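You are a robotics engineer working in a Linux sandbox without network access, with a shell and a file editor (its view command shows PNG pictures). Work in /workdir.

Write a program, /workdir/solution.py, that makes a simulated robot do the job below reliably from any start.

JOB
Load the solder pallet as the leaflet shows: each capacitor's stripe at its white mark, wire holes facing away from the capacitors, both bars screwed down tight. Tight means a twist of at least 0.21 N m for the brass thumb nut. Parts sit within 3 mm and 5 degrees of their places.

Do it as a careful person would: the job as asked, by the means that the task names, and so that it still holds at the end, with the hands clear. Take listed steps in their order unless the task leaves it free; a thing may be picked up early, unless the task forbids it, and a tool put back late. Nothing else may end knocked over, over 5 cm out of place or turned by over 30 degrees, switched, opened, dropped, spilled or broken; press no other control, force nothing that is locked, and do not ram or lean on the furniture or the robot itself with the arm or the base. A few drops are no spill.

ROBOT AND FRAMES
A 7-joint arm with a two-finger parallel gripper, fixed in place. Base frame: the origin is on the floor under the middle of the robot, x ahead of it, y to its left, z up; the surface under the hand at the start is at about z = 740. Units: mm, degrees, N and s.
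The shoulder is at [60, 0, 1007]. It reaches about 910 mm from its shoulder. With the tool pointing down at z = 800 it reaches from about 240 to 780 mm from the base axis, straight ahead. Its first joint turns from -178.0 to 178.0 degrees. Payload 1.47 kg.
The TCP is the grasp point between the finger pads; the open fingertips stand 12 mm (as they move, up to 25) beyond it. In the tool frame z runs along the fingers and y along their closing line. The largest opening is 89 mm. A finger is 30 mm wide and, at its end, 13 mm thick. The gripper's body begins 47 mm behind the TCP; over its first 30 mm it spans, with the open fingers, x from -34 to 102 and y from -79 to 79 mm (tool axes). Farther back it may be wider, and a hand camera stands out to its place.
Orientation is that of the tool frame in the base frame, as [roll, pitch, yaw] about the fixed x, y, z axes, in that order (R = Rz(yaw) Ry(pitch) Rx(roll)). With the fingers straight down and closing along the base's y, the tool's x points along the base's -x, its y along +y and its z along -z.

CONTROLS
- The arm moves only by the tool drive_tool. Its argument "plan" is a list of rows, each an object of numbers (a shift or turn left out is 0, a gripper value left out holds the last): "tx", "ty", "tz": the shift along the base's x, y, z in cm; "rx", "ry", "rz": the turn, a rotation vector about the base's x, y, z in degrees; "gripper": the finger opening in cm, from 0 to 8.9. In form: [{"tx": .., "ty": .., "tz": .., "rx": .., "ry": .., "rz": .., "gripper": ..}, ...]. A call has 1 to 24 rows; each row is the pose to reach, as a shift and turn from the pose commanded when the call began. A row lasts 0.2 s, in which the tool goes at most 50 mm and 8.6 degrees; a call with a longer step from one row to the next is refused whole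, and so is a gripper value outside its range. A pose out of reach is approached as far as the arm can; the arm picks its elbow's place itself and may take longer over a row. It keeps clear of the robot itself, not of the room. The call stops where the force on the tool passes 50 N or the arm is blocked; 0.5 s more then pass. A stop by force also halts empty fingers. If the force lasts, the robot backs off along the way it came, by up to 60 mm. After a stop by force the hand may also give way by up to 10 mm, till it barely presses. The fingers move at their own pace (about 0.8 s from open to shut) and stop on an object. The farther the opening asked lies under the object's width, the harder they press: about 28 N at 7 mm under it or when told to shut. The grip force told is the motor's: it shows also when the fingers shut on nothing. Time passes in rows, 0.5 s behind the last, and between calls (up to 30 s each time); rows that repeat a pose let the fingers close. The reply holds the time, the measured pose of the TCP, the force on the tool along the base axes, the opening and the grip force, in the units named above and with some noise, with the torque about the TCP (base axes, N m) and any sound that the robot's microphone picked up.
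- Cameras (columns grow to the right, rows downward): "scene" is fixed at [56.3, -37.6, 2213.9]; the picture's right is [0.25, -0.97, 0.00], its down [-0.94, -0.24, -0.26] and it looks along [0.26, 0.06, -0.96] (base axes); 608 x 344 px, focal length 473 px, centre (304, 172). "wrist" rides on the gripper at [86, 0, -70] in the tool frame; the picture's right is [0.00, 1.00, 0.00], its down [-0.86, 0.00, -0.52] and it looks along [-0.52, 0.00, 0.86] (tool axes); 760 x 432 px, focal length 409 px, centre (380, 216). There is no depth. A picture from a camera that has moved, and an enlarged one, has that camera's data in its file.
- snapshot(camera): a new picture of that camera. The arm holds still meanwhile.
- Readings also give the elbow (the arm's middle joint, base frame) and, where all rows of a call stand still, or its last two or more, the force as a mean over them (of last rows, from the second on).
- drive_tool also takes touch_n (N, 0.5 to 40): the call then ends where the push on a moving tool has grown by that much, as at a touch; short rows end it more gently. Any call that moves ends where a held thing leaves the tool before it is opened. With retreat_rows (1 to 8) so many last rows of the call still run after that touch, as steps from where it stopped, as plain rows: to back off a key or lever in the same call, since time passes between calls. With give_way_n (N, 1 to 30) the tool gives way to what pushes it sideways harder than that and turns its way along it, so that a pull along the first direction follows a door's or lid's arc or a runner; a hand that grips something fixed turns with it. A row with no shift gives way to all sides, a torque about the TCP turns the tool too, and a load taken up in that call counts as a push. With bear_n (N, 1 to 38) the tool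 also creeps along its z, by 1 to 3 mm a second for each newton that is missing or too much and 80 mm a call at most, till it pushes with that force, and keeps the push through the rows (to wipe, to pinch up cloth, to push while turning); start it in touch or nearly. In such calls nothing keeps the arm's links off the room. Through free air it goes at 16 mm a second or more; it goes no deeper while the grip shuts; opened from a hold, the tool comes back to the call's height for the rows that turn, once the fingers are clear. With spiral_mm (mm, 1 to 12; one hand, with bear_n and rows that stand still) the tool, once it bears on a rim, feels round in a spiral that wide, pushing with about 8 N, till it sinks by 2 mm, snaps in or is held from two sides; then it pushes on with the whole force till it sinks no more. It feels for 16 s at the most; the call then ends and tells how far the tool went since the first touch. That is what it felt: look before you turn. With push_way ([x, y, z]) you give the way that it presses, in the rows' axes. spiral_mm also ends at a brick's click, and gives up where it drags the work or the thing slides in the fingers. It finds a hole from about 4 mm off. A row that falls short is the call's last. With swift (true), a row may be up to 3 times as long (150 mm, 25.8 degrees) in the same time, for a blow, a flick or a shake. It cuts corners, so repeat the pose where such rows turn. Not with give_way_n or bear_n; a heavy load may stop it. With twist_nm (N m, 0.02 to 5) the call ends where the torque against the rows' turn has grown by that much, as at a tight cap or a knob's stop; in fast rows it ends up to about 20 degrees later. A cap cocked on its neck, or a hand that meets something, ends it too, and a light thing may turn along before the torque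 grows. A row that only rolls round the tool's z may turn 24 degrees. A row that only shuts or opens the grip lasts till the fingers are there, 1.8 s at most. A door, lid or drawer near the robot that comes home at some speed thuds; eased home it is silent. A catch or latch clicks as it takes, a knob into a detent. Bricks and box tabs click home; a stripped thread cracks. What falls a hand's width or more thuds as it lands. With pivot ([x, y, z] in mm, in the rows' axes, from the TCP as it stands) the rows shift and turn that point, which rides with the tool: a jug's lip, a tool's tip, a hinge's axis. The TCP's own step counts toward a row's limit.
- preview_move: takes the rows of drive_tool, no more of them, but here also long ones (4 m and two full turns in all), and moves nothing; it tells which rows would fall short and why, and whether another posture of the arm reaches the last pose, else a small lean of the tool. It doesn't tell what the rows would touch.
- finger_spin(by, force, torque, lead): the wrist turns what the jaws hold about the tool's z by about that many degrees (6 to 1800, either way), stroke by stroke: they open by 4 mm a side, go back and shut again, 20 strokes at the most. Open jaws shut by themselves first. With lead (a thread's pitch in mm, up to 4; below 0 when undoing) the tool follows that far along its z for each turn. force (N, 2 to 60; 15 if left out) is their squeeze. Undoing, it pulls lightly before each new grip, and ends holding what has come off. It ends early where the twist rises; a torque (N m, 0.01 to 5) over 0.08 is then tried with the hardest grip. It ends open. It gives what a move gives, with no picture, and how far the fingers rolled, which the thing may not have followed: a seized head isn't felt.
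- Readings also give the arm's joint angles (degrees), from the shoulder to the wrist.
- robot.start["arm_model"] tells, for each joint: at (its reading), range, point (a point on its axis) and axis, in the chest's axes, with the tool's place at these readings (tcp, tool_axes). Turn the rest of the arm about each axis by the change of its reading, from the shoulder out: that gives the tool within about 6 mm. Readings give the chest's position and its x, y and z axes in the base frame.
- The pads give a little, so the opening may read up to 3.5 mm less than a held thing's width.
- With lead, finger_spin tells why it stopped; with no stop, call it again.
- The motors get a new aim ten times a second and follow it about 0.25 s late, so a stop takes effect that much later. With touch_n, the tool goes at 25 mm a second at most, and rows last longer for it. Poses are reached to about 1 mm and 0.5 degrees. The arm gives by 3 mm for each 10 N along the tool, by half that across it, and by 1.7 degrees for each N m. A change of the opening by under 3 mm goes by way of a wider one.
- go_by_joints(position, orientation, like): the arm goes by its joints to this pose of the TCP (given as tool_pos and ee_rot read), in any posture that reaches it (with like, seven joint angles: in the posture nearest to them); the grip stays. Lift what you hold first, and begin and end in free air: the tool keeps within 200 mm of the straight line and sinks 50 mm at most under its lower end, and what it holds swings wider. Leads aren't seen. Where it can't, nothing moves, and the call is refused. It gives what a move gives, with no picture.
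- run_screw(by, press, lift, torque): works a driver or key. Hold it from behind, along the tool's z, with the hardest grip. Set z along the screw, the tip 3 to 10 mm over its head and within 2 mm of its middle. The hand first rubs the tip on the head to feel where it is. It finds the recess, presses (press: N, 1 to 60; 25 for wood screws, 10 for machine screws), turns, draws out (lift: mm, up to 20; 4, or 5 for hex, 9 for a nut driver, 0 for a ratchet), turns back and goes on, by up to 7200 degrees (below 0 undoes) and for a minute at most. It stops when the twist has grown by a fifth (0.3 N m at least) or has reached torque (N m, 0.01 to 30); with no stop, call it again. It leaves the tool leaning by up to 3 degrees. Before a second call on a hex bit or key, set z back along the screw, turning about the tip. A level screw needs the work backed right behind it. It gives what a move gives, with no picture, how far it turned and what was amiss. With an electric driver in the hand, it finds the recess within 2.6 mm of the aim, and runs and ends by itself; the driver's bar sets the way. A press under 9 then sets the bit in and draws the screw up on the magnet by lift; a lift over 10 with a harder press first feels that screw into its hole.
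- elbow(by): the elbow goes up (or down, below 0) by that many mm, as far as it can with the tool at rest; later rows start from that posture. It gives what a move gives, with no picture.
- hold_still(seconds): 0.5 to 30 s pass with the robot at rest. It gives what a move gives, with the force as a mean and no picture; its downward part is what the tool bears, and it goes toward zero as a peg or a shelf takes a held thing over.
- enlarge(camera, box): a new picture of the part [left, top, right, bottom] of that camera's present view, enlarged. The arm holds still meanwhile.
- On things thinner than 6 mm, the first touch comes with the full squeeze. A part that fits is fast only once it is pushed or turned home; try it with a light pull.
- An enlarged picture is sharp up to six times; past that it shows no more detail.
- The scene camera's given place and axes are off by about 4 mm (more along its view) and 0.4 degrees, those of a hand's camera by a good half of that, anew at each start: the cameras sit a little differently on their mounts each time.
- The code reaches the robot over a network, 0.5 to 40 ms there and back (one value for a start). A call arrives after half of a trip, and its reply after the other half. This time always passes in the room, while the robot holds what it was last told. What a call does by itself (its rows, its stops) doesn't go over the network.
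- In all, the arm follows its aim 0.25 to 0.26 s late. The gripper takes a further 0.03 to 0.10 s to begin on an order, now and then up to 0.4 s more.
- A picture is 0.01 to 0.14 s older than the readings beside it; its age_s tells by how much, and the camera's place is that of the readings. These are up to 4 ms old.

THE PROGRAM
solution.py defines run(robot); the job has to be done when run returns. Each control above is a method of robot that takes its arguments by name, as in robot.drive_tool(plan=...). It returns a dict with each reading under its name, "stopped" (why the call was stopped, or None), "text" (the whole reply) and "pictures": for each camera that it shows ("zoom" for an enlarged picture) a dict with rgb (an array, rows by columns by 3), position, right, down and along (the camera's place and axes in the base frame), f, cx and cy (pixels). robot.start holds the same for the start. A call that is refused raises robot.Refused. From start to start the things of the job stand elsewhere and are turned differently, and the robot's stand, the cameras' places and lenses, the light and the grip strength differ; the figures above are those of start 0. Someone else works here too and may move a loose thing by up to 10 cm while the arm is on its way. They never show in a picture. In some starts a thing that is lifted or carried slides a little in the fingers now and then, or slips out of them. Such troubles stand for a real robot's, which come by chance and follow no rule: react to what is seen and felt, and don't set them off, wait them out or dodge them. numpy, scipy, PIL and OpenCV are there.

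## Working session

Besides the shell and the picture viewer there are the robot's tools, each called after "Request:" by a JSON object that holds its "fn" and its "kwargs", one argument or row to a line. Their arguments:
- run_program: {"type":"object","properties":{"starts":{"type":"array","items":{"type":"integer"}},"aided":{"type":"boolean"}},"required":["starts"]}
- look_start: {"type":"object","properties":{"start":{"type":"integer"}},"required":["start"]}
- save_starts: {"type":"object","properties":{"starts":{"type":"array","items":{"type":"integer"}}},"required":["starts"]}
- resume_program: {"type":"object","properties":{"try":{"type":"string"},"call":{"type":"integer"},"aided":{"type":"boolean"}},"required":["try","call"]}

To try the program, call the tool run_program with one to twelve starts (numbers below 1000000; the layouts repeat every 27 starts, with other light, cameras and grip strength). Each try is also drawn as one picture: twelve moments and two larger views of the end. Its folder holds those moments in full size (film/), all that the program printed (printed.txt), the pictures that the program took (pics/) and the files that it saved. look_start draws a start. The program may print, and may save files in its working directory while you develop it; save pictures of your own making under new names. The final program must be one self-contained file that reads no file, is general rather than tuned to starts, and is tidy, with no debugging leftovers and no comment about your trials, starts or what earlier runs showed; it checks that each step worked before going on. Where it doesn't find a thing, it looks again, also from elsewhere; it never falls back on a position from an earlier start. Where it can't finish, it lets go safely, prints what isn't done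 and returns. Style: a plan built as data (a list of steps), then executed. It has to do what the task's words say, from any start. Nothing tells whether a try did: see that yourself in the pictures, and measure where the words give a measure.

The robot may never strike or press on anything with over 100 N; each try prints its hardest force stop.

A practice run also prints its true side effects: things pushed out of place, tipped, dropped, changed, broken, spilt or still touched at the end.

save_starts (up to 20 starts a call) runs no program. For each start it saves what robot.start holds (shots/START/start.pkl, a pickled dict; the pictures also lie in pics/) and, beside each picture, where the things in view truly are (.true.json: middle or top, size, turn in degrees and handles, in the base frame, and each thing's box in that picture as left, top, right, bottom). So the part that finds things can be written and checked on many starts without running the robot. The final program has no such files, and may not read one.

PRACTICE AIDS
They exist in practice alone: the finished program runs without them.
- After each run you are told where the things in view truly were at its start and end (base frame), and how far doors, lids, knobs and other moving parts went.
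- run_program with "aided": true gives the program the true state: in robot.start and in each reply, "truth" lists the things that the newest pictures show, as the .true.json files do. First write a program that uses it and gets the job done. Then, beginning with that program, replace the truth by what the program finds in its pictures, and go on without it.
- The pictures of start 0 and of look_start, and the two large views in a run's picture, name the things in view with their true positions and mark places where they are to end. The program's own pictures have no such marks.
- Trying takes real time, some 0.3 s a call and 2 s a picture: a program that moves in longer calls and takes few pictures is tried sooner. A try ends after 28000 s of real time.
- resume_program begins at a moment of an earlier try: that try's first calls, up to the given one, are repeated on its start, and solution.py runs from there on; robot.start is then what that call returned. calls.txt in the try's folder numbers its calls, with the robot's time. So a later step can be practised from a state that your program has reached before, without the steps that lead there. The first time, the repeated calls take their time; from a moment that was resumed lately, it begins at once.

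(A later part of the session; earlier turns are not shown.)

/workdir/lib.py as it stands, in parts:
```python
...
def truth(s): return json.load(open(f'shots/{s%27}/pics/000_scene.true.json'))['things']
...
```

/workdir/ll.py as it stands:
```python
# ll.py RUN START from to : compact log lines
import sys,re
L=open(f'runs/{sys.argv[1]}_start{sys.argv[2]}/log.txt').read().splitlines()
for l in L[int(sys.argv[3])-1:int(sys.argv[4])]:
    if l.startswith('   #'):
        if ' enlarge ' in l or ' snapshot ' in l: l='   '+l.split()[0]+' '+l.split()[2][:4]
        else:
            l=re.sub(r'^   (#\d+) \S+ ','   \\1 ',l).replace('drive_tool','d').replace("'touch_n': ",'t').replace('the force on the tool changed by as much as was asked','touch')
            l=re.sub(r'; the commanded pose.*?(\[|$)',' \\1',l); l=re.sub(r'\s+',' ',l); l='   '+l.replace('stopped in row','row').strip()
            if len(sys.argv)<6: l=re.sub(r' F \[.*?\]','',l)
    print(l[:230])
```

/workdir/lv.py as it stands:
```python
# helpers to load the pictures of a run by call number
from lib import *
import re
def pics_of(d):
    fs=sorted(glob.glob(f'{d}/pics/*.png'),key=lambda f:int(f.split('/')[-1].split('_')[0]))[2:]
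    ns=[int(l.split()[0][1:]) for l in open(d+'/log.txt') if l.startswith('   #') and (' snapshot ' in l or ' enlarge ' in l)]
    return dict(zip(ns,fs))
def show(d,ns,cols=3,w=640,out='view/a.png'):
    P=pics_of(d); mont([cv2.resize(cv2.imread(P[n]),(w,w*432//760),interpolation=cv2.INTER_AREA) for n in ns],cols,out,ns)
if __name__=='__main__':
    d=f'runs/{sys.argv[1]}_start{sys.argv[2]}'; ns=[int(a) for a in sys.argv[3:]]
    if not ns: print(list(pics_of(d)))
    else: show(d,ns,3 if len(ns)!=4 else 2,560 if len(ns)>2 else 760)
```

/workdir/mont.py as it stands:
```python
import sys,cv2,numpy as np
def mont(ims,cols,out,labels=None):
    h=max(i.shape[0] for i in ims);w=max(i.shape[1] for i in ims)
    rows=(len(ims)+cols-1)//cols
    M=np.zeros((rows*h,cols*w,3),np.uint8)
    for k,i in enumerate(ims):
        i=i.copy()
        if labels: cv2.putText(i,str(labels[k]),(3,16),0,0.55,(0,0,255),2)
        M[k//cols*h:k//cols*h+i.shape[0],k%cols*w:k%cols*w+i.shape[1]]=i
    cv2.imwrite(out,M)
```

```bash
cd /workdir; python ll.py 019 55 58 92 | grep -v "preview\|snap\|elbow" | cut -c1-170; echo; python ll.py 019 56 58 84 | grep -v "preview\|snap\|elbow"| cut -c1-170; echo;  python ll.py 019 76 186 232 | grep -v "preview\|snap\|elbow"| cut -c1-170
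```

```text
  blob capacitor [562. 305.] 0.20 (548.5 318.2 763.0 | 87.9 lean 90.0)
  blob capacitor [571. 338.] 0.20 (548.7 326.8 763.0 | 89.0 lean 90.0)
FOUND [('board', [0.88, 0.85, 0.91, 0.84]), ('bar', [0.75, 0.63]), ('orange relay', [0.83]), ('blue relay', [0.81, 0.73]), ('thumb nut', [0.7, 0.7]), ('terminal block', [
STEP put a board on the far left pocket cpu 47.04
  move 0.24 26.20 (423.4 -292.0 776.1 | 82.8 lean 0.0) -> (583.8 35.6 787.1 | 90.0 lean 0.0)
   #27 d 13 (421.1 -291.3 837.2 | 83.1 lean 0.1) gap 60.10 q [ -38 10 -1 128 0 42 -122]
   #28 enla
  examine board 0.87 (423.1 -289.1 740.0 | -97.2 lean 0.0) free 0.01 (423.0 -289.3 739.7 | -97.2 lean 0.1)
  sits the far left pocket [-160.78 -327.7   -11.  ] [ 0.   -0.   -7.27]
  move 0.00 26.20 (422.7 -292.1 776.1 | 82.8 lean 0.0) -> (583.8 35.6 787.1 | 90.0 lean 0.0)
   #29 d 8 (422.8 -291.4 794.5 | 82.7 lean 0.1) gap 33.80 q [ -38 15 -1 130 1 35 -122]
   #30 d 3 (423.2 -292.2 794.5 | 82.7 lean 0.1) gap 33.80 q [ -38 15 -1 129 1 35 -122]
   #31 d 5 {t6} (423.5 -292.7 775.6 | 82.7 lean 0.1) gap 33.80 q [ -38 18 -1 129 1 32 -122]
   #32 d 2 (423.5 -292.7 775.6 | 82.7 lean 0.1) gap 18.20 q [ -38 18 -1 129 1 32 -122]
   #33 d 2 (423.5 -292.7 775.6 | 82.7 lean 0.1) gap 33.90 q [ -38 18 -1 129 1 32 -122]
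TROUBLE the fingers did not shut on the board
   #34 d 3 (424.3 -292.9 821.7 | 82.7 lean 0.2) gap 33.90 q [ -38 12 -1 128 1 40 -122]
   #35 d 24 (427.9 -256.3 948.0 | -74.8 lean 27.4) gap 88.90 q [-25 -8 0 133 -34 52 74]
   #36 d 6 (428.0 -253.1 964.9 | -98.8 lean 31.1) gap 88.90 q [-25 -9 3 132 -37 55 98]
   #38 d 23 (388.2 -302.2 966.6 | 21.4 lean 31.0) gap 88.90 q [ 1 -16 -53 134 22 49 -87]
  follow True 0.82 [-0.51 -0.34] -0.12
  gone board (423.1 -289.1 740.0 | -97.2 lean 0.0)
  blob board [ 418. -340.] 0.88 (420.8 -366.3 740.0 | -96.1 lean 0.0)
  move 0.36 26.20 (420.5 -369.3 776.1 | 83.9 lean 0.0) -> (583.8 35.6 787.1 | 90.0 lean 0.0)
   #41 d 15 (420.7 -369.5 835.3 | 83.9 lean 0.3) gap 60.00 q [ -14 22 -34 116 17 47 -141]
   #42 enla
  examine board 0.86 (420.4 -366.3 740.0 | -96.1 lean 0.0) free 0.01 (420.4 -366.5 739.6 | -96.1 lean 0.2)
  sits the far left pocket [-163.43 -404.88  -11.  ] [ 0.   -0.   -6.13]
  move 0.00 26.20 (420.1 -369.3 776.1 | 83.9 lean 0.0) -> (583.8 35.6 787.1 | 90.0 lean 0.0)
   #44 d 8 (419.1 -369.9 795.0 | 83.9 lean 0.2) gap 34.10 q [ -37 23 -10 118 6 39 -134]
   #45 d 3 (420.8 -368.6 794.9 | 83.9 lean 0.2) gap 34.10 q [ -36 23 -10 118 6 40 -134]

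   #28 d 10 (551.0 -262.3 835.7 | -92.7 lean 0.1) gap 60.00 q [ -4 28 -27 106 16 50 54]
   #29 enla
  examine board 0.06 (544.2 -268.3 740.0 | -102.1 lean 0.0) free -0.00 (544.2 -268.3 740.2 | -101.7 lean 1.5)
   #30 d 17 (538.4 -259.5 846.2 | -177.6 lean 0.2) gap 88.80 q [ 9 29 -42 108 24 53 133]
   #31 enla
   #33 d 24 (562.4 -258.3 845.5 | -12.6 lean 0.3) gap 88.80 q [-22 26 -5 103 3 51 -16]
   #34 d 5 (564.4 -258.6 845.2 | 2.3 lean 0.2) gap 88.80 q [-24 26 -3 103 1 51 -30]
   #35 enla
  study board 0.11 (530.9 -276.0 740.0 | -93.8 lean 0.0) free 0.14 (530.0 -275.6 740.1 | -92.3 lean 0.5)
TROUBLE the board is not where it was seen
   #36 d 18 (549.9 -222.2 965.2 | -88.0 lean 31.2) gap 88.80 q [ 5 8 -20 115 -34 54 93]
   #38 d 23 (520.1 -279.0 965.7 | 32.2 lean 31.5) gap 88.80 q [-21 8 -22 114 41 57 -97]
  follow True 0.83 [ 0.34 -0.3 ] -0.01
  blob board [ 534. -331.] 0.86 (528.7 -311.4 740.0 | -92.2 lean 0.0)
  move 0.34 26.20 (431.7 -295.6 776.1 | 90.7 lean 0.0) -> (583.0 36.0 787.1 | 90.0 lean 0.0)
   #40 d 14 (431.5 -296.1 835.9 | 90.8 lean 0.3) gap 60.00 q [ -18 12 -21 126 6 43 -134]
   #41 enla
  examine board 0.87 (431.5 -292.9 740.0 | -89.3 lean 0.0) free 0.02 (431.5 -293.1 739.5 | -89.3 lean 0.1)
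  sits the far left pocket [-151.53 -331.85  -11.  ] [0.   0.   0.74]
  move 0.00 26.20 (431.6 -295.9 776.1 | 90.7 lean 0.0) -> (583.0 36.0 787.1 | 90.0 lean 0.0)
   #42 d 8 (431.6 -295.3 794.9 | 90.8 lean 0.2) gap 33.90 q [ -20 18 -19 127 10 36 -137]
   #43 d 5 {t6} (431.6 -295.8 775.7 | 90.8 lean 0.2) gap 33.90 q [ -20 20 -18 127 12 34 -138]
   #44 d 2 (431.6 -295.8 775.8 | 90.8 lean 0.3) gap 26.00 q [ -20 20 -18 127 12 34 -138]
   #45 enla

   #112 d 24 (482.2 -488.0 861.4 | -20.4 lean 0.6) gap 18.40 q [-40 40 -13 78 10 62 -34] row 8: the held thing left the tool
TROUBLE the arm was stopped in row 8: the held thing left the tool; the commanded pose is now the measured one
  seek board 4 [ 480.7  -559.41  861.4 ]
   #113 d 19 (469.9 -494.8 963.0 | -113.2 lean 31.1) gap 88.80 q [ -6 35 -47 89 -6 54 72]
   #116 d 23 (421.2 -531.9 966.6 | 6.8 lean 30.9) gap 88.80 q [-76 27 14 88 27 58 -84]
  blob board [ 506. -556.] 0.90 (486.0 -560.6 740.0 | -7.4 lean 0.0)
  move 1.45 26.20 (488.9 -561.0 776.1 | -7.4 lean 0.0) -> (470.9 -101.7 787.1 | -90.0 lean 0.0)
   #119 d 10 (487.7 -559.7 834.9 | -7.4 lean 0.2) gap 59.60 q [-52 60 -1 48 1 73 -46]
   #120 enla
  examine board 0.86 (485.4 -560.7 740.0 | -7.4 lean 0.0) free 0.02 (485.2 -560.7 739.5 | -7.4 lean 0.0)
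  sits the near right pocket [  14.51 -461.98  -11.  ] [-0.    0.   82.57]
  move 1.24 26.20 (488.4 -561.1 776.1 | -7.4 lean 0.0) -> (470.9 -101.7 787.1 | -90.0 lean 0.0)
   #122 d 8 (486.6 -560.8 794.9 | -7.4 lean 0.4) gap 33.60 q [-52 61 -1 52 1 67 -46]
   #123 d 3 (488.9 -561.4 795.9 | -7.4 lean 0.4) gap 33.60 q [-52 62 -1 51 1 67 -46]
   #124 d 3 (487.6 -561.5 794.7 | -7.4 lean 0.4) gap 33.60 q [-52 61 -1 51 1 67 -46]
   #125 d 3 (489.2 -561.4 794.0 | -7.4 lean 0.4) gap 33.60 q [-52 62 -1 51 1 67 -46]
   #126 d 3 (489.0 -561.5 795.0 | -7.4 lean 0.4) gap 33.60 q [-52 62 -1 50 1 67 -46]
   #127 d 3 (488.9 -561.4 794.9 | -7.4 lean 0.4) gap 33.60 q [-52 62 -1 50 1 67 -46]
   #128 d 5 {t6} (489.4 -561.4 775.9 | -7.4 lean 0.4) gap 33.60 q [-52 63 -1 51 1 66 -46]
   #129 d 2 (489.2 -561.0 775.8 | -7.4 lean 0.3) gap 17.90 q [-52 63 -1 51 1 66 -46]
   #130 d 2 (489.2 -561.0 775.8 | -7.4 lean 0.3) gap 33.50 q [-52 63 -1 51 1 66 -46]
TROUBLE the fingers did not shut on the board
   #131 d 3 (489.0 -559.2 823.7 | -7.4 lean 0.3) gap 33.50 q [-52 59 -1 50 1 70 -46]
   #132 d 20 (473.4 -492.9 962.3 | -112.8 lean 31.0) gap 88.90 q [-13 31 -36 90 -14 54 76]
   #135 d 23 (422.6 -531.4 966.3 | 7.3 lean 31.2) gap 88.90 q [-76 27 15 88 27 57 -84]
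  gone board (485.4 -560.7 740.0 | -7.4 lean 0.0)
  blob board [ 441. -518.] 0.90 (415.1 -516.6 740.0 | -7.5 lean 0.0)
  move 0.18 26.20 (418.0 -517.0 776.1 | -7.5 lean 0.0) -> (470.9 -101.7 787.1 | -90.0 lean 0.0)
   #137 d 10 (416.6 -517.5 834.4 | -7.1 lean 0.1) gap 59.80 q [-55 38 0 85 0 57 -48]
   #138 enla
  examine board 0.84 (414.8 -516.5 740.0 | -7.4 lean 0.0) free 0.03 (414.4 -516.5 739.3 | -7.4 lean 0.0)
  sits the near right pocket [ -56.14 -417.81  -11.  ] [-0.    0.   82.59]
  move 0.00 26.20 (417.8 -516.9 776.1 | -7.4 lean 0.0) -> (470.9 -101.7 787.1 | -90.0 lean 0.0)
   #139 d 8 (418.9 -517.0 794.6 | -7.6 lean 0.2) gap 33.70 q [-55 42 0 85 0 53 -48]
   #140 d 3 (417.8 -516.1 794.7 | -7.6 lean 0.2) gap 33.70 q [-55 42 0 86 0 52 -48]
   #141 d 3 (417.7 -516.2 794.7 | -7.6 lean 0.2) gap 33.70 q [-55 42 0 86 0 52 -48]
   #142 d 3 (417.0 -517.6 795.1 | -7.6 lean 0.2) gap 33.70 q [-55 42 0 86 0 53 -48]
   #143 d 3 (418.9 -516.1 795.1 | -7.6 lean 0.2) gap 33.70 q [-55 42 0 86 0 53 -48]
   #144 d 3 (417.0 -516.3 794.9 | -7.6 lean 0.2) gap 33.70 q [-55 42 0 86 0 52 -48]
```

```bash
cd /workdir; export OMP_NUM_THREADS=1 OPENBLAS_NUM_THREADS=1; cat t16.py; python ll.py 019 76 615 745 | grep -v "preview\|snap\|elbow\| d [0-9]"| cut -c1-170; python - <<'E'
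from lib import *
for s in (22,3,15):
  for t in truth(s):
    if 'capac' in t['name'] or 'termin' in t['name']: print(s,{k:v for k,v in t.items() if k!='box'})
E
```

```text
from t9 import *
pic,P,pal,L=setup('018',49)
sc=Scene(); sc.add_fixture(PALLET,pal)
m=re.findall(r'fixture True \S+ \((.*?)\| (\S+)',L)[-1]; sc.add_fixture(TRAY,shift(*map(float,m[0].split()))@turn('z',float(m[1])))
ps=[pic(375,59.7),pic(379),pic(383)]
th=Thing(CAPACITORS,shift(583.3,122.6,750.9)@turn('z',-161.6)@turn('x',90),.3); sc.things.append(th)
log=print
t=time.time(); s,T=sc.study(th,ps); print(s,brief(T),time.time()-t,[np.round(agreement(CAPACITORS.shape,T,[p],sc.bodies(T[:3,3],th)),2) for p in ps])
print([t for t in truth(49) if 'capac' in t['name']])
ims=[cv2.resize(draw(p,[(CAPACITORS.shape,T)],2,70,r=24),(500,500)) for p in ps]
mont(ims,3,'view/a.png',['a','b','c'])
for p in ps:
    pts,col=p.spots_of(CAPACITORS.shape,T,sc.bodies(T[:3,3],th)); rgb=p.colours_at(p.project(pts))
    b=(rgb*np.array([1.04,1,.88])/p.grey).astype(np.float32); h=cv2.cvtColor(b[None],cv2.COLOR_RGB2HSV)[0]; h[:,0]=(h[:,0]+60)%360-60
    print(' '.join(f'{c[:2]}({x[0]:.0f} {x[1]:.2f} {x[2]:.1f})' for c,x,r in zip(col,h,rgb) if likeness(r[None],c,p.grey)[0]<.7),len(col))
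  insert 0 height 0.51 [-0.86  0.19] [ 0.05 -0.06 -0.15]
   #410 enla
  examine capacitor 0.68 (488.6 -1.5 752.6 | -90.1 lean 0.0) free 0.01 (488.2 -1.2 753.1 | -90.1 lean 0.6)
  stripe 0.97 (488.6 -1.5 752.6 | -91.3 lean 0.0)
  sits the near left board [-0.98 -0.41  0.  ] [-0.    0.   -1.25]
STEP put a capacitor on the near right board cpu 106.54
   #412 enla
  examine capacitor 0.25 (589.5 121.9 751.0 | -143.3 lean 90.0) free -0.01 (589.1 122.5 753.1 | -143.8 lean 92.1)
   #414 enla
   #417 enla
  study capacitor 0.23 (589.0 122.4 750.9 | -142.7 lean 90.0) free 0.27 (588.9 122.5 754.8 | -145.1 lean 95.7)
TROUBLE the capacitor is not where it was seen
  follow True 0.81 [ 0.37 -0.13] -0.07
  follow False 0.84 [-0.15  0.07] 0.08
  blob capacitor [578. 142.] 0.35 (598.0 153.6 751.0 | -53.6 lean 90.0)
  blob capacitor [563. 298.] 0.18 (577.1 307.1 763.0 | -81.0 lean 90.0)
  blob capacitor [564. 299.] 0.17 (577.0 307.6 763.0 | -80.4 lean 90.0)
   #423 enla
  examine capacitor 0.35 (598.5 142.7 751.0 | -51.1 lean 90.0) free 0.01 (598.1 142.2 749.7 | -50.5 lean 89.1)
   #425 enla
   #429 enla
  study capacitor 0.19 (598.3 143.5 751.0 | -49.6 lean 90.0) free 0.30 (590.6 123.0 761.8 | -144.2 lean 109.3)
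TROUBLE the capacitor is not where it was seen
  follow True 0.82 [ 0.29 -0.22] 0.03
  follow False 0.85 [-0.92  0.02] 0.06
  blob capacitor [560. 301.] 0.19 (576.2 312.1 763.0 | -74.3 lean 90.0)
  blob capacitor [564. 299.] 0.16 (577.7 306.2 763.0 | -85.4 lean 90.0)
  seek capacitor 4 [526.92 -29.77 740.  ]
  follow True 0.80 [ 0.01 -0.33] 0.01
  blob capacitor [565. 144.] 0.21 (573.3 130.6 740.0 | -0.0 lean 0.0)
  blob capacitor [579. 120.] 0.25 (571.8 132.0 740.0 | -0.0 lean 0.0)
  blob capacitor [565. 144.] 0.21 (573.3 130.6 740.0 | -0.0 lean 0.0)
   #442 enla
  examine capacitor 0.20 (575.9 138.9 740.0 | 0.0 lean 0.0) free -0.01 (575.2 138.8 738.6 | 0.0 lean 1.6)
   #444 enla
   #447 enla
  study capacitor 0.27 (586.5 126.1 751.0 | -145.8 lean 90.0) free 0.37 (588.8 125.1 757.3 | -141.2 lean 107.4)
  move 29.25 22 (584.3 130.8 782.6 | -52.1 lean 22.6) -> (374.0 -480.0 777.3 | 180.0 lean 40.0)
   #452 enla
  examine capacitor 0.57 (587.3 126.6 757.3 | -141.6 lean 107.4) free 0.02 (588.3 125.5 758.5 | -141.9 lean 106.3)
  sits the near right board [ 97.55 265.2    4.67] [-47.89 -99.14 -35.24]
TROUBLE there is no way to take the capacitor
  follow True 0.82 [ 0.32 -0.15] -0.02
  follow False 0.86 [-0.31  0.16] 0.06
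   #460 enla
  examine capacitor 0.33 (587.1 124.2 757.3 | -143.3 lean 107.4) free 0.02 (587.5 125.1 758.9 | -142.9 lean 107.7)
   #463 enla
   #466 enla
  study capacitor 0.25 (587.2 124.1 757.3 | -142.7 lean 107.4) free 0.33 (588.0 125.9 760.3 | -142.2 lean 108.7)
  sits the near right board [ 98.25 264.45   7.66] [ -48.96 -100.16  -35.17]
  move 16.34 22 (579.7 136.6 785.7 | -52.2 lean 1.3) -> (379.2 -480.0 779.4 | 180.0 lean 20.0)
   #478 enla
  hold 0.17 0.13 13.87 [-0.1   0.07  3.99] [ 0.   24.79  0.  ] was [ 0.   -0.34 -0.94 13.56  1.    0.01  0.   -0.01  0.01 -0.94  0.34 24.04]
  move 9.14 22 (402.2 -480.8 772.8 | -0.0 lean 30.0) -> (368.1 -480.0 767.6 | 0.0 lean 60.0)
   #490 enla
  examine capacitor 0.32 (375.0 -475.2 750.9 | 89.9 lean 90.0) free 0.00 (374.5 -475.1 750.8 | 89.9 lean 90.3)
   #492 enla
   #494 enla
  study capacitor 0.46 (404.9 -475.1 751.0 | -89.9 lean 90.0) free 0.46 (405.0 -475.2 751.0 | -90.0 lean 90.1)
22 {'name': 'capacitor', 'centre': [610.0, 258.0, 767.0], 'size': [22.0, 22.0, 30.0], 'yaw': 153.0, 'tilt': 0, 'foot_top_z': [752.0, 782.0]}
22 {'name': 'capacitor', 'centre': [579.0, 137.0, 755.0], 'size': [22.0, 22.0, 30.0], 'yaw': -121.0, 'tilt': 71, 'foot_top_z': [735.0, 774.0]}
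22 {'name': 'capacitor', 'centre': [531.0, 261.0, 767.0], 'size': [22.0, 22.0, 30.0], 'yaw': -30.0, 'tilt': 0, 'foot_top_z': [752.0, 782.0]}
22 {'name': 'capacitor', 'centre': [507.0, 200.0, 767.0], 'size': [22.0, 22.0, 30.0], 'yaw': -142.0, 'tilt': 0, 'foot_top_z': [752.0, 782.0]}
22 {'name': 'terminal block', 'centre': [695.0, 317.0, 762.0], 'size': [26.0, 14.0, 20.0], 'yaw': 62.0, 'tilt': 0, 'foot_top_z': [752.0, 772.0]}
22 {'name': 'terminal block', 'centre': [734.0, 190.0, 750.0], 'size': [26.0, 14.0, 20.0], 'yaw': 95.0, 'tilt': 0, 'foot_top_z': [740.0, 760.0]}
22 {'name': 'terminal block', 'centre': [723.0, 51.0, 750.0], 'size': [26.0, 14.0, 20.0], 'yaw': 80.0, 'tilt': 0, 'foot_top_z': [740.0, 760.0]}
22 {'name': 'terminal block', 'centre': [449.0, 279.0, 762.0], 'size': [26.0, 14.0, 20.0], 'yaw': 88.0, 'tilt': 0, 'foot_top_z': [752.0, 772.0]}
3 {'name': 'capacitor', 'centre': [604.0, 270.0, 767.0], 'size': [22.0, 22.0, 30.0], 'yaw': -26.0, 'tilt': 0, 'foot_top_z': [752.0, 782.0]}
3 {'name': 'capacitor', 'centre': [522.0, 233.0, 756.0], 'size': [22.0, 22.0, 30.0], 'yaw': -68.0, 'tilt': 62, 'foot_top_z': [737.0, 775.0]}
3 {'name': 'capacitor', 'centre': [481.0, 361.0, 767.0], 'size': [22.0, 22.0, 30.0], 'yaw': -30.0, 'tilt': 0, 'foot_top_z': [752.0, 782.0]}
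3 {'name': 'capacitor', 'centre': [408.0, 275.0, 767.0], 'size': [22.0, 22.0, 30.0], 'yaw': -89.0, 'tilt': 0, 'foot_top_z': [752.0, 782.0]}
3 {'name': 'terminal block', 'centre': [649.0, 187.0, 750.0], 'size': [26.0, 14.0, 20.0], 'yaw': 23.0, 'tilt': 0, 'foot_top_z': [740.0, 760.0]}
3 {'name': 'terminal block', 'centre': [465.0, 510.0, 750.0], 'size': [26.0, 14.0, 20.0], 'yaw': 24.0, 'tilt': 0, 'foot_top_z': [740.0, 760.0]}
3 {'name': 'terminal block', 'centre': [634.0, 509.0, 750.0], 'size': [26.0, 14.0, 20.0], 'yaw': 152.0, 'tilt': 0, 'foot_top_z': [740.0, 760.0]}
3 {'name': 'terminal block', 'centre': [324.0, 302.0, 750.0], 'size': [26.0, 14.0, 20.0], 'yaw': 35.0, 'tilt': 0, 'foot_top_z': [740.0, 760.0]}
15 {'name': 'capacitor', 'centre': [629.0, 403.0, 767.0], 'size': [22.0, 22.0, 30.0], 'yaw': -110.0, 'tilt': 0, 'foot_top_z': [752.0, 782.0]}
15 {'name': 'capacitor', 'centre': [597.0, 349.0, 767.0], 'size': [22.0, 22.0, 30.0], 'yaw': -49.0, 'tilt': 0, 'foot_top_z': [752.0, 782.0]}
15 {'name': 'capacitor', 'centre': [455.0, 414.0, 767.0], 'size': [22.0, 22.0, 30.0], 'yaw': -136.0, 'tilt': 0, 'foot_top_z': [752.0, 782.0]}
15 {'name': 'capacitor', 'centre': [411.0, 371.0, 767.0], 'size': [22.0, 22.0, 30.0], 'yaw': 66.0, 'tilt': 0, 'foot_top_z': [752.0, 782.0]}
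15 {'name': 'terminal block', 'centre': [474.0, 582.0, 750.0], 'size': [26.0, 14.0, 20.0], 'yaw': 171.0, 'tilt': 0, 'foot_top_z': [740.0, 760.0]}
15 {'name': 'terminal block', 'centre': [554.0, 326.0, 762.0], 'size': [26.0, 14.0, 20.0], 'yaw': -115.0, 'tilt': 0, 'foot_top_z': [752.0, 772.0]}
15 {'name': 'terminal block', 'centre': [422.0, 283.0, 747.0], 'size': [26.0, 14.0, 20.0], 'yaw': 179.0, 'tilt': 90, 'foot_top_z': [740.0, 754.0]}
15 {'name': 'terminal block', 'centre': [590.0, 567.0, 750.0], 'size': [26.0, 14.0, 20.0], 'yaw': 142.0, 'tilt': 0, 'foot_top_z': [740.0, 760.0]}
```

```bash
cd /workdir; export OMP_NUM_THREADS=1 OPENBLAS_NUM_THREADS=1; python lv.py 019 76 412 414 417 442 444 447 460 463 466 478 490 494
```

```text
(no output)
```

View /workdir/view/a.png

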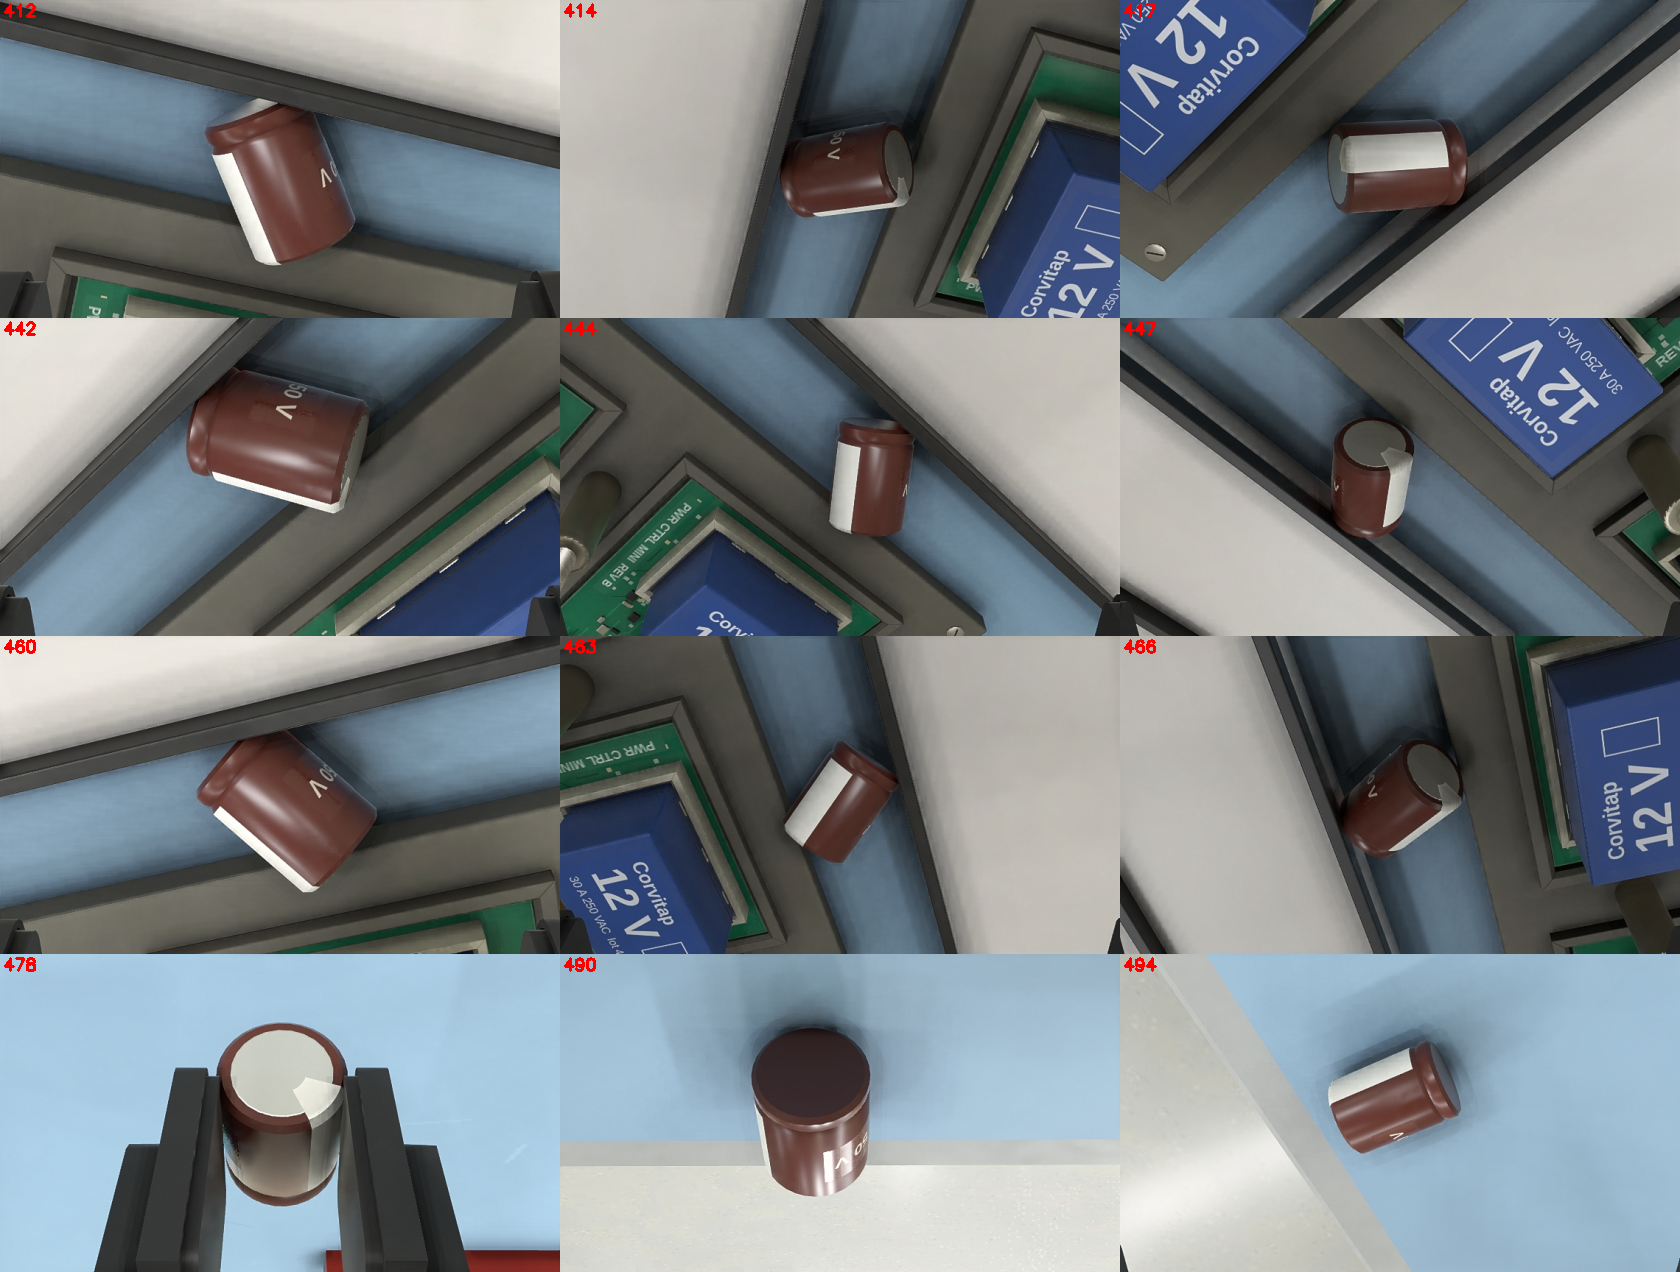

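```bash
cd /workdir; python - <<'E'
import cv2
from mont import mont
mont([cv2.resize(cv2.imread(f'shots/{s}/pics/000_scene.png'),None,fx=1.4,fy=1.4) for s in (22,1,4,24)],2,'view/a.png',[22,1,4,24])
E
```

```text
(no output)
```

View /workdir/view/a.png

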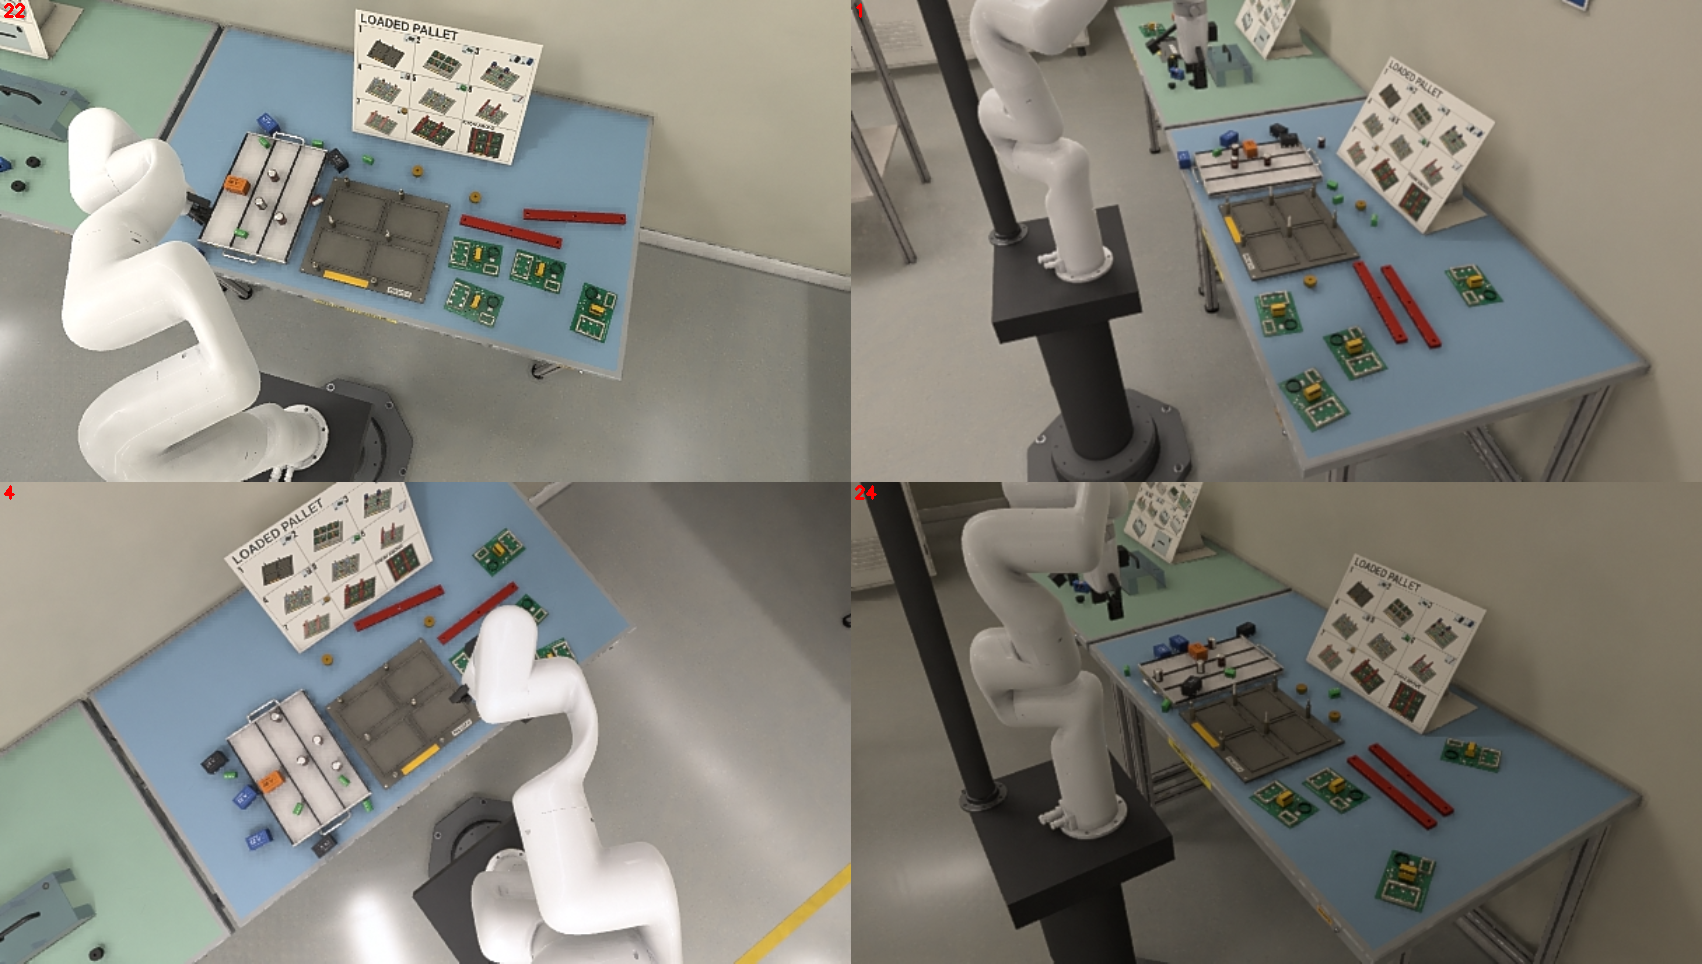

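```bash
cd /workdir; export OMP_NUM_THREADS=1 OPENBLAS_NUM_THREADS=1; cat t17.py; grep -n "blob" runs/019_start76/log.txt | awk '$0 ~ /\] 0\.[4-9]/' | cut -c1-110 | head -50; grep -n "^fixture\|^mount" runs/019_start76/log.txt; grep -h "  move" runs/019_start*/log.txt | grep -o -- "-> ([-0-9. ]*" | awk '{gsub(/\(/,""); if ($3<-160 || $3>190) print int($2/10)*10, int($3/10)*10}' | sort | uniq -c
```

```text
# offline survey on the overview pictures of a run
from t9 import *
log=lambda *a:None
import lib; lib.log=log
for s in sys.argv[2:]:
    s=int(s); pic,P,pal,L=setup(sys.argv[1],s); ns=list(P)
    first=[i for i,n in enumerate(ns) if n>int(re.findall(r'#(\d+)',L[:L.index('STEP find the parts')])[-1])][0]
    ps=[pic(n) for n in ns[first:first+6]]
    sc=Scene(); sc.add_fixture(PALLET,pal); t=time.time(); o=''
    for shape in (TRAY,LEAFLET):
        score,pose=sc.find_fixture(shape,ps,range(-102,-77,6)); o+=' %.2f %s e%.2f'%(score,brief(inverse(pal)@pose),edge_agreement(shape,pose,ps))
        if score>.35: sc.add_fixture(shape,pose)
    sc.update(ps)
    print(s,o,'%.0fs'%(time.time()-t))
    print('   ',[(k.name[:7],[round(t.score,2) for t in sc.of_kind(k)]) for k in KINDS])
    print('    tray follow',[round(edge_agreement(TRAY,refine(TRAY,sc.fixtures[TRAY],[p],others=sc.bodies()[3:]),[p],sc.bodies()[3:]),2) for p in ps])
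    for t in truth(s):
        d=min(norm(np.array(t['centre'])-th.middle) for th in sc.things)
        if d>4 and max(t['size'])<250: print('    miss',t['name'],t['centre'],t['tilt'],round(d,1))
31:  blob board [ 511. -551.] 0.84 (481.1 -559.0 740.0 | -7.6 lean 0.0)
32:  blob board [ 552. -439.] 0.89 (544.1 -417.9 740.0 | -92.9 lean 0.0)
33:  blob board [ 442. -267.] 0.87 (432.3 -290.9 740.0 | -97.8 lean 0.0)
34:  blob board [ 543. -249.] 0.89 (542.0 -269.9 740.0 | -86.9 lean 0.0)
35:  blob bar [ 720. -580.] 0.80 (701.0 -477.5 740.0 | 11.8 lean 0.0)
36:  blob bar [ 622. -231.] 0.73 (623.8 -335.9 740.0 | 179.9 lean 0.0)
37:  blob orange relay [561. 331.] 0.91 (561.9 334.1 752.0 | -179.9 lean 0.0)
38:  blob blue relay [745. 317.] 0.81 (750.7 328.8 740.0 | 149.8 lean 0.0)
39:  blob blue relay [377. 384.] 0.85 (370.1 376.7 740.0 | -177.3 lean 0.0)
40:  blob thumb nut [718. -78.] 0.76 (720.2 -79.1 740.0 | 0.0 lean 0.0)
41:  blob thumb nut [ 685. -233.] 0.75 (686.6 -234.2 740.0 | -0.0 lean 0.0)
42:  blob terminal block [729. 189.] 0.76 (733.9 189.9 740.0 | 95.2 lean 0.0)
43:  blob terminal block [451. 275.] 0.82 (449.2 279.2 752.0 | 86.9 lean 0.0)
44:  blob terminal block [696. 317.] 0.81 (694.7 316.9 752.0 | 60.9 lean 0.0)
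45:  blob terminal block [720.  49.] 0.82 (722.7 51.0 740.0 | 79.3 lean 0.0)
46:  blob black relay [701. 138.] 0.83 (696.7 123.0 740.0 | 144.6 lean 0.0)
47:  blob black relay [484. 390.] 0.83 (472.0 407.9 740.0 | 159.6 lean 0.0)
49:  blob capacitor [534. 266.] 0.67 (531.7 260.7 752.0 | -0.0 lean 0.0)
50:  blob capacitor [510. 202.] 0.60 (507.1 199.9 752.0 | 0.0 lean 0.0)
51:  blob capacitor [605. 262.] 0.62 (610.1 257.8 752.0 | -0.0 lean 0.0)
194:  blob board [ 506. -556.] 0.90 (486.0 -560.6 740.0 | -7.4 lean 0.0)
220:  blob board [ 441. -518.] 0.90 (415.1 -516.6 740.0 | -7.5 lean 0.0)
246:  blob board [ 428. -514.] 0.89 (419.2 -515.3 740.0 | -7.4 lean 0.0)
483:  blob black relay [ 422. -262.] 0.93 (429.8 -253.8 740.0 | 129.7 lean 0.0)
1074:  blob terminal block [697. 316.] 0.54 (701.1 309.1 758.9 | -134.4 lean 90.0)
28:mount [-0.96  0.03 -0.71] [ 0.06 -0.5  -1.73] [-0.13 -0.11 -0.04] (527.1 -30.2 740.0 | -90.0 lean 0.0) [0.22 0.12 0.13 0.04 0.11 0.14 0.15 0.16]
29:fixture True 0.83 (563.4 264.8 740.0 | -90.0 lean 0.0)
30:fixture False 0.70 (800.8 -92.4 740.0 | -88.9 lean 0.0)
      2 310 -510
      4 310 -520
      6 320 -320
      2 320 -510
      3 330 -320
      2 330 -460
      3 340 -180
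      2 340 -300
      3 340 -460
      2 350 -380
      4 350 -460
      1 360 -370
      3 360 -450
      2 360 -480
      2 370 -370
      4 370 -480
      3 370 220
      2 380 -180
      2 380 -470
      1 390 -180
      2 390 -240
      2 390 -450
      1 390 -460
      3 390 -470
      2 390 -480
      7 400 -300
      4 400 -450
      2 400 -460
      4 400 -470
      3 400 -480
      2 410 -280
      2 410 -290
      2 410 -300
      1 410 -320
      2 410 -430
      2 410 -450
      5 410 -460
      6 410 -470
      1 420 -320
      2 420 -430
      2 420 -440
      2 420 -450
      4 420 220
      6 430 -420
      2 430 -430
      2 430 -440
      2 440 -310
      3 450 -180
      2 450 -420
      3 470 220
      2 480 -370
      3 480 220
      4 490 -350
      4 490 -360
      3 500 -180
      2 500 -360
      4 520 220
      3 580 220
```

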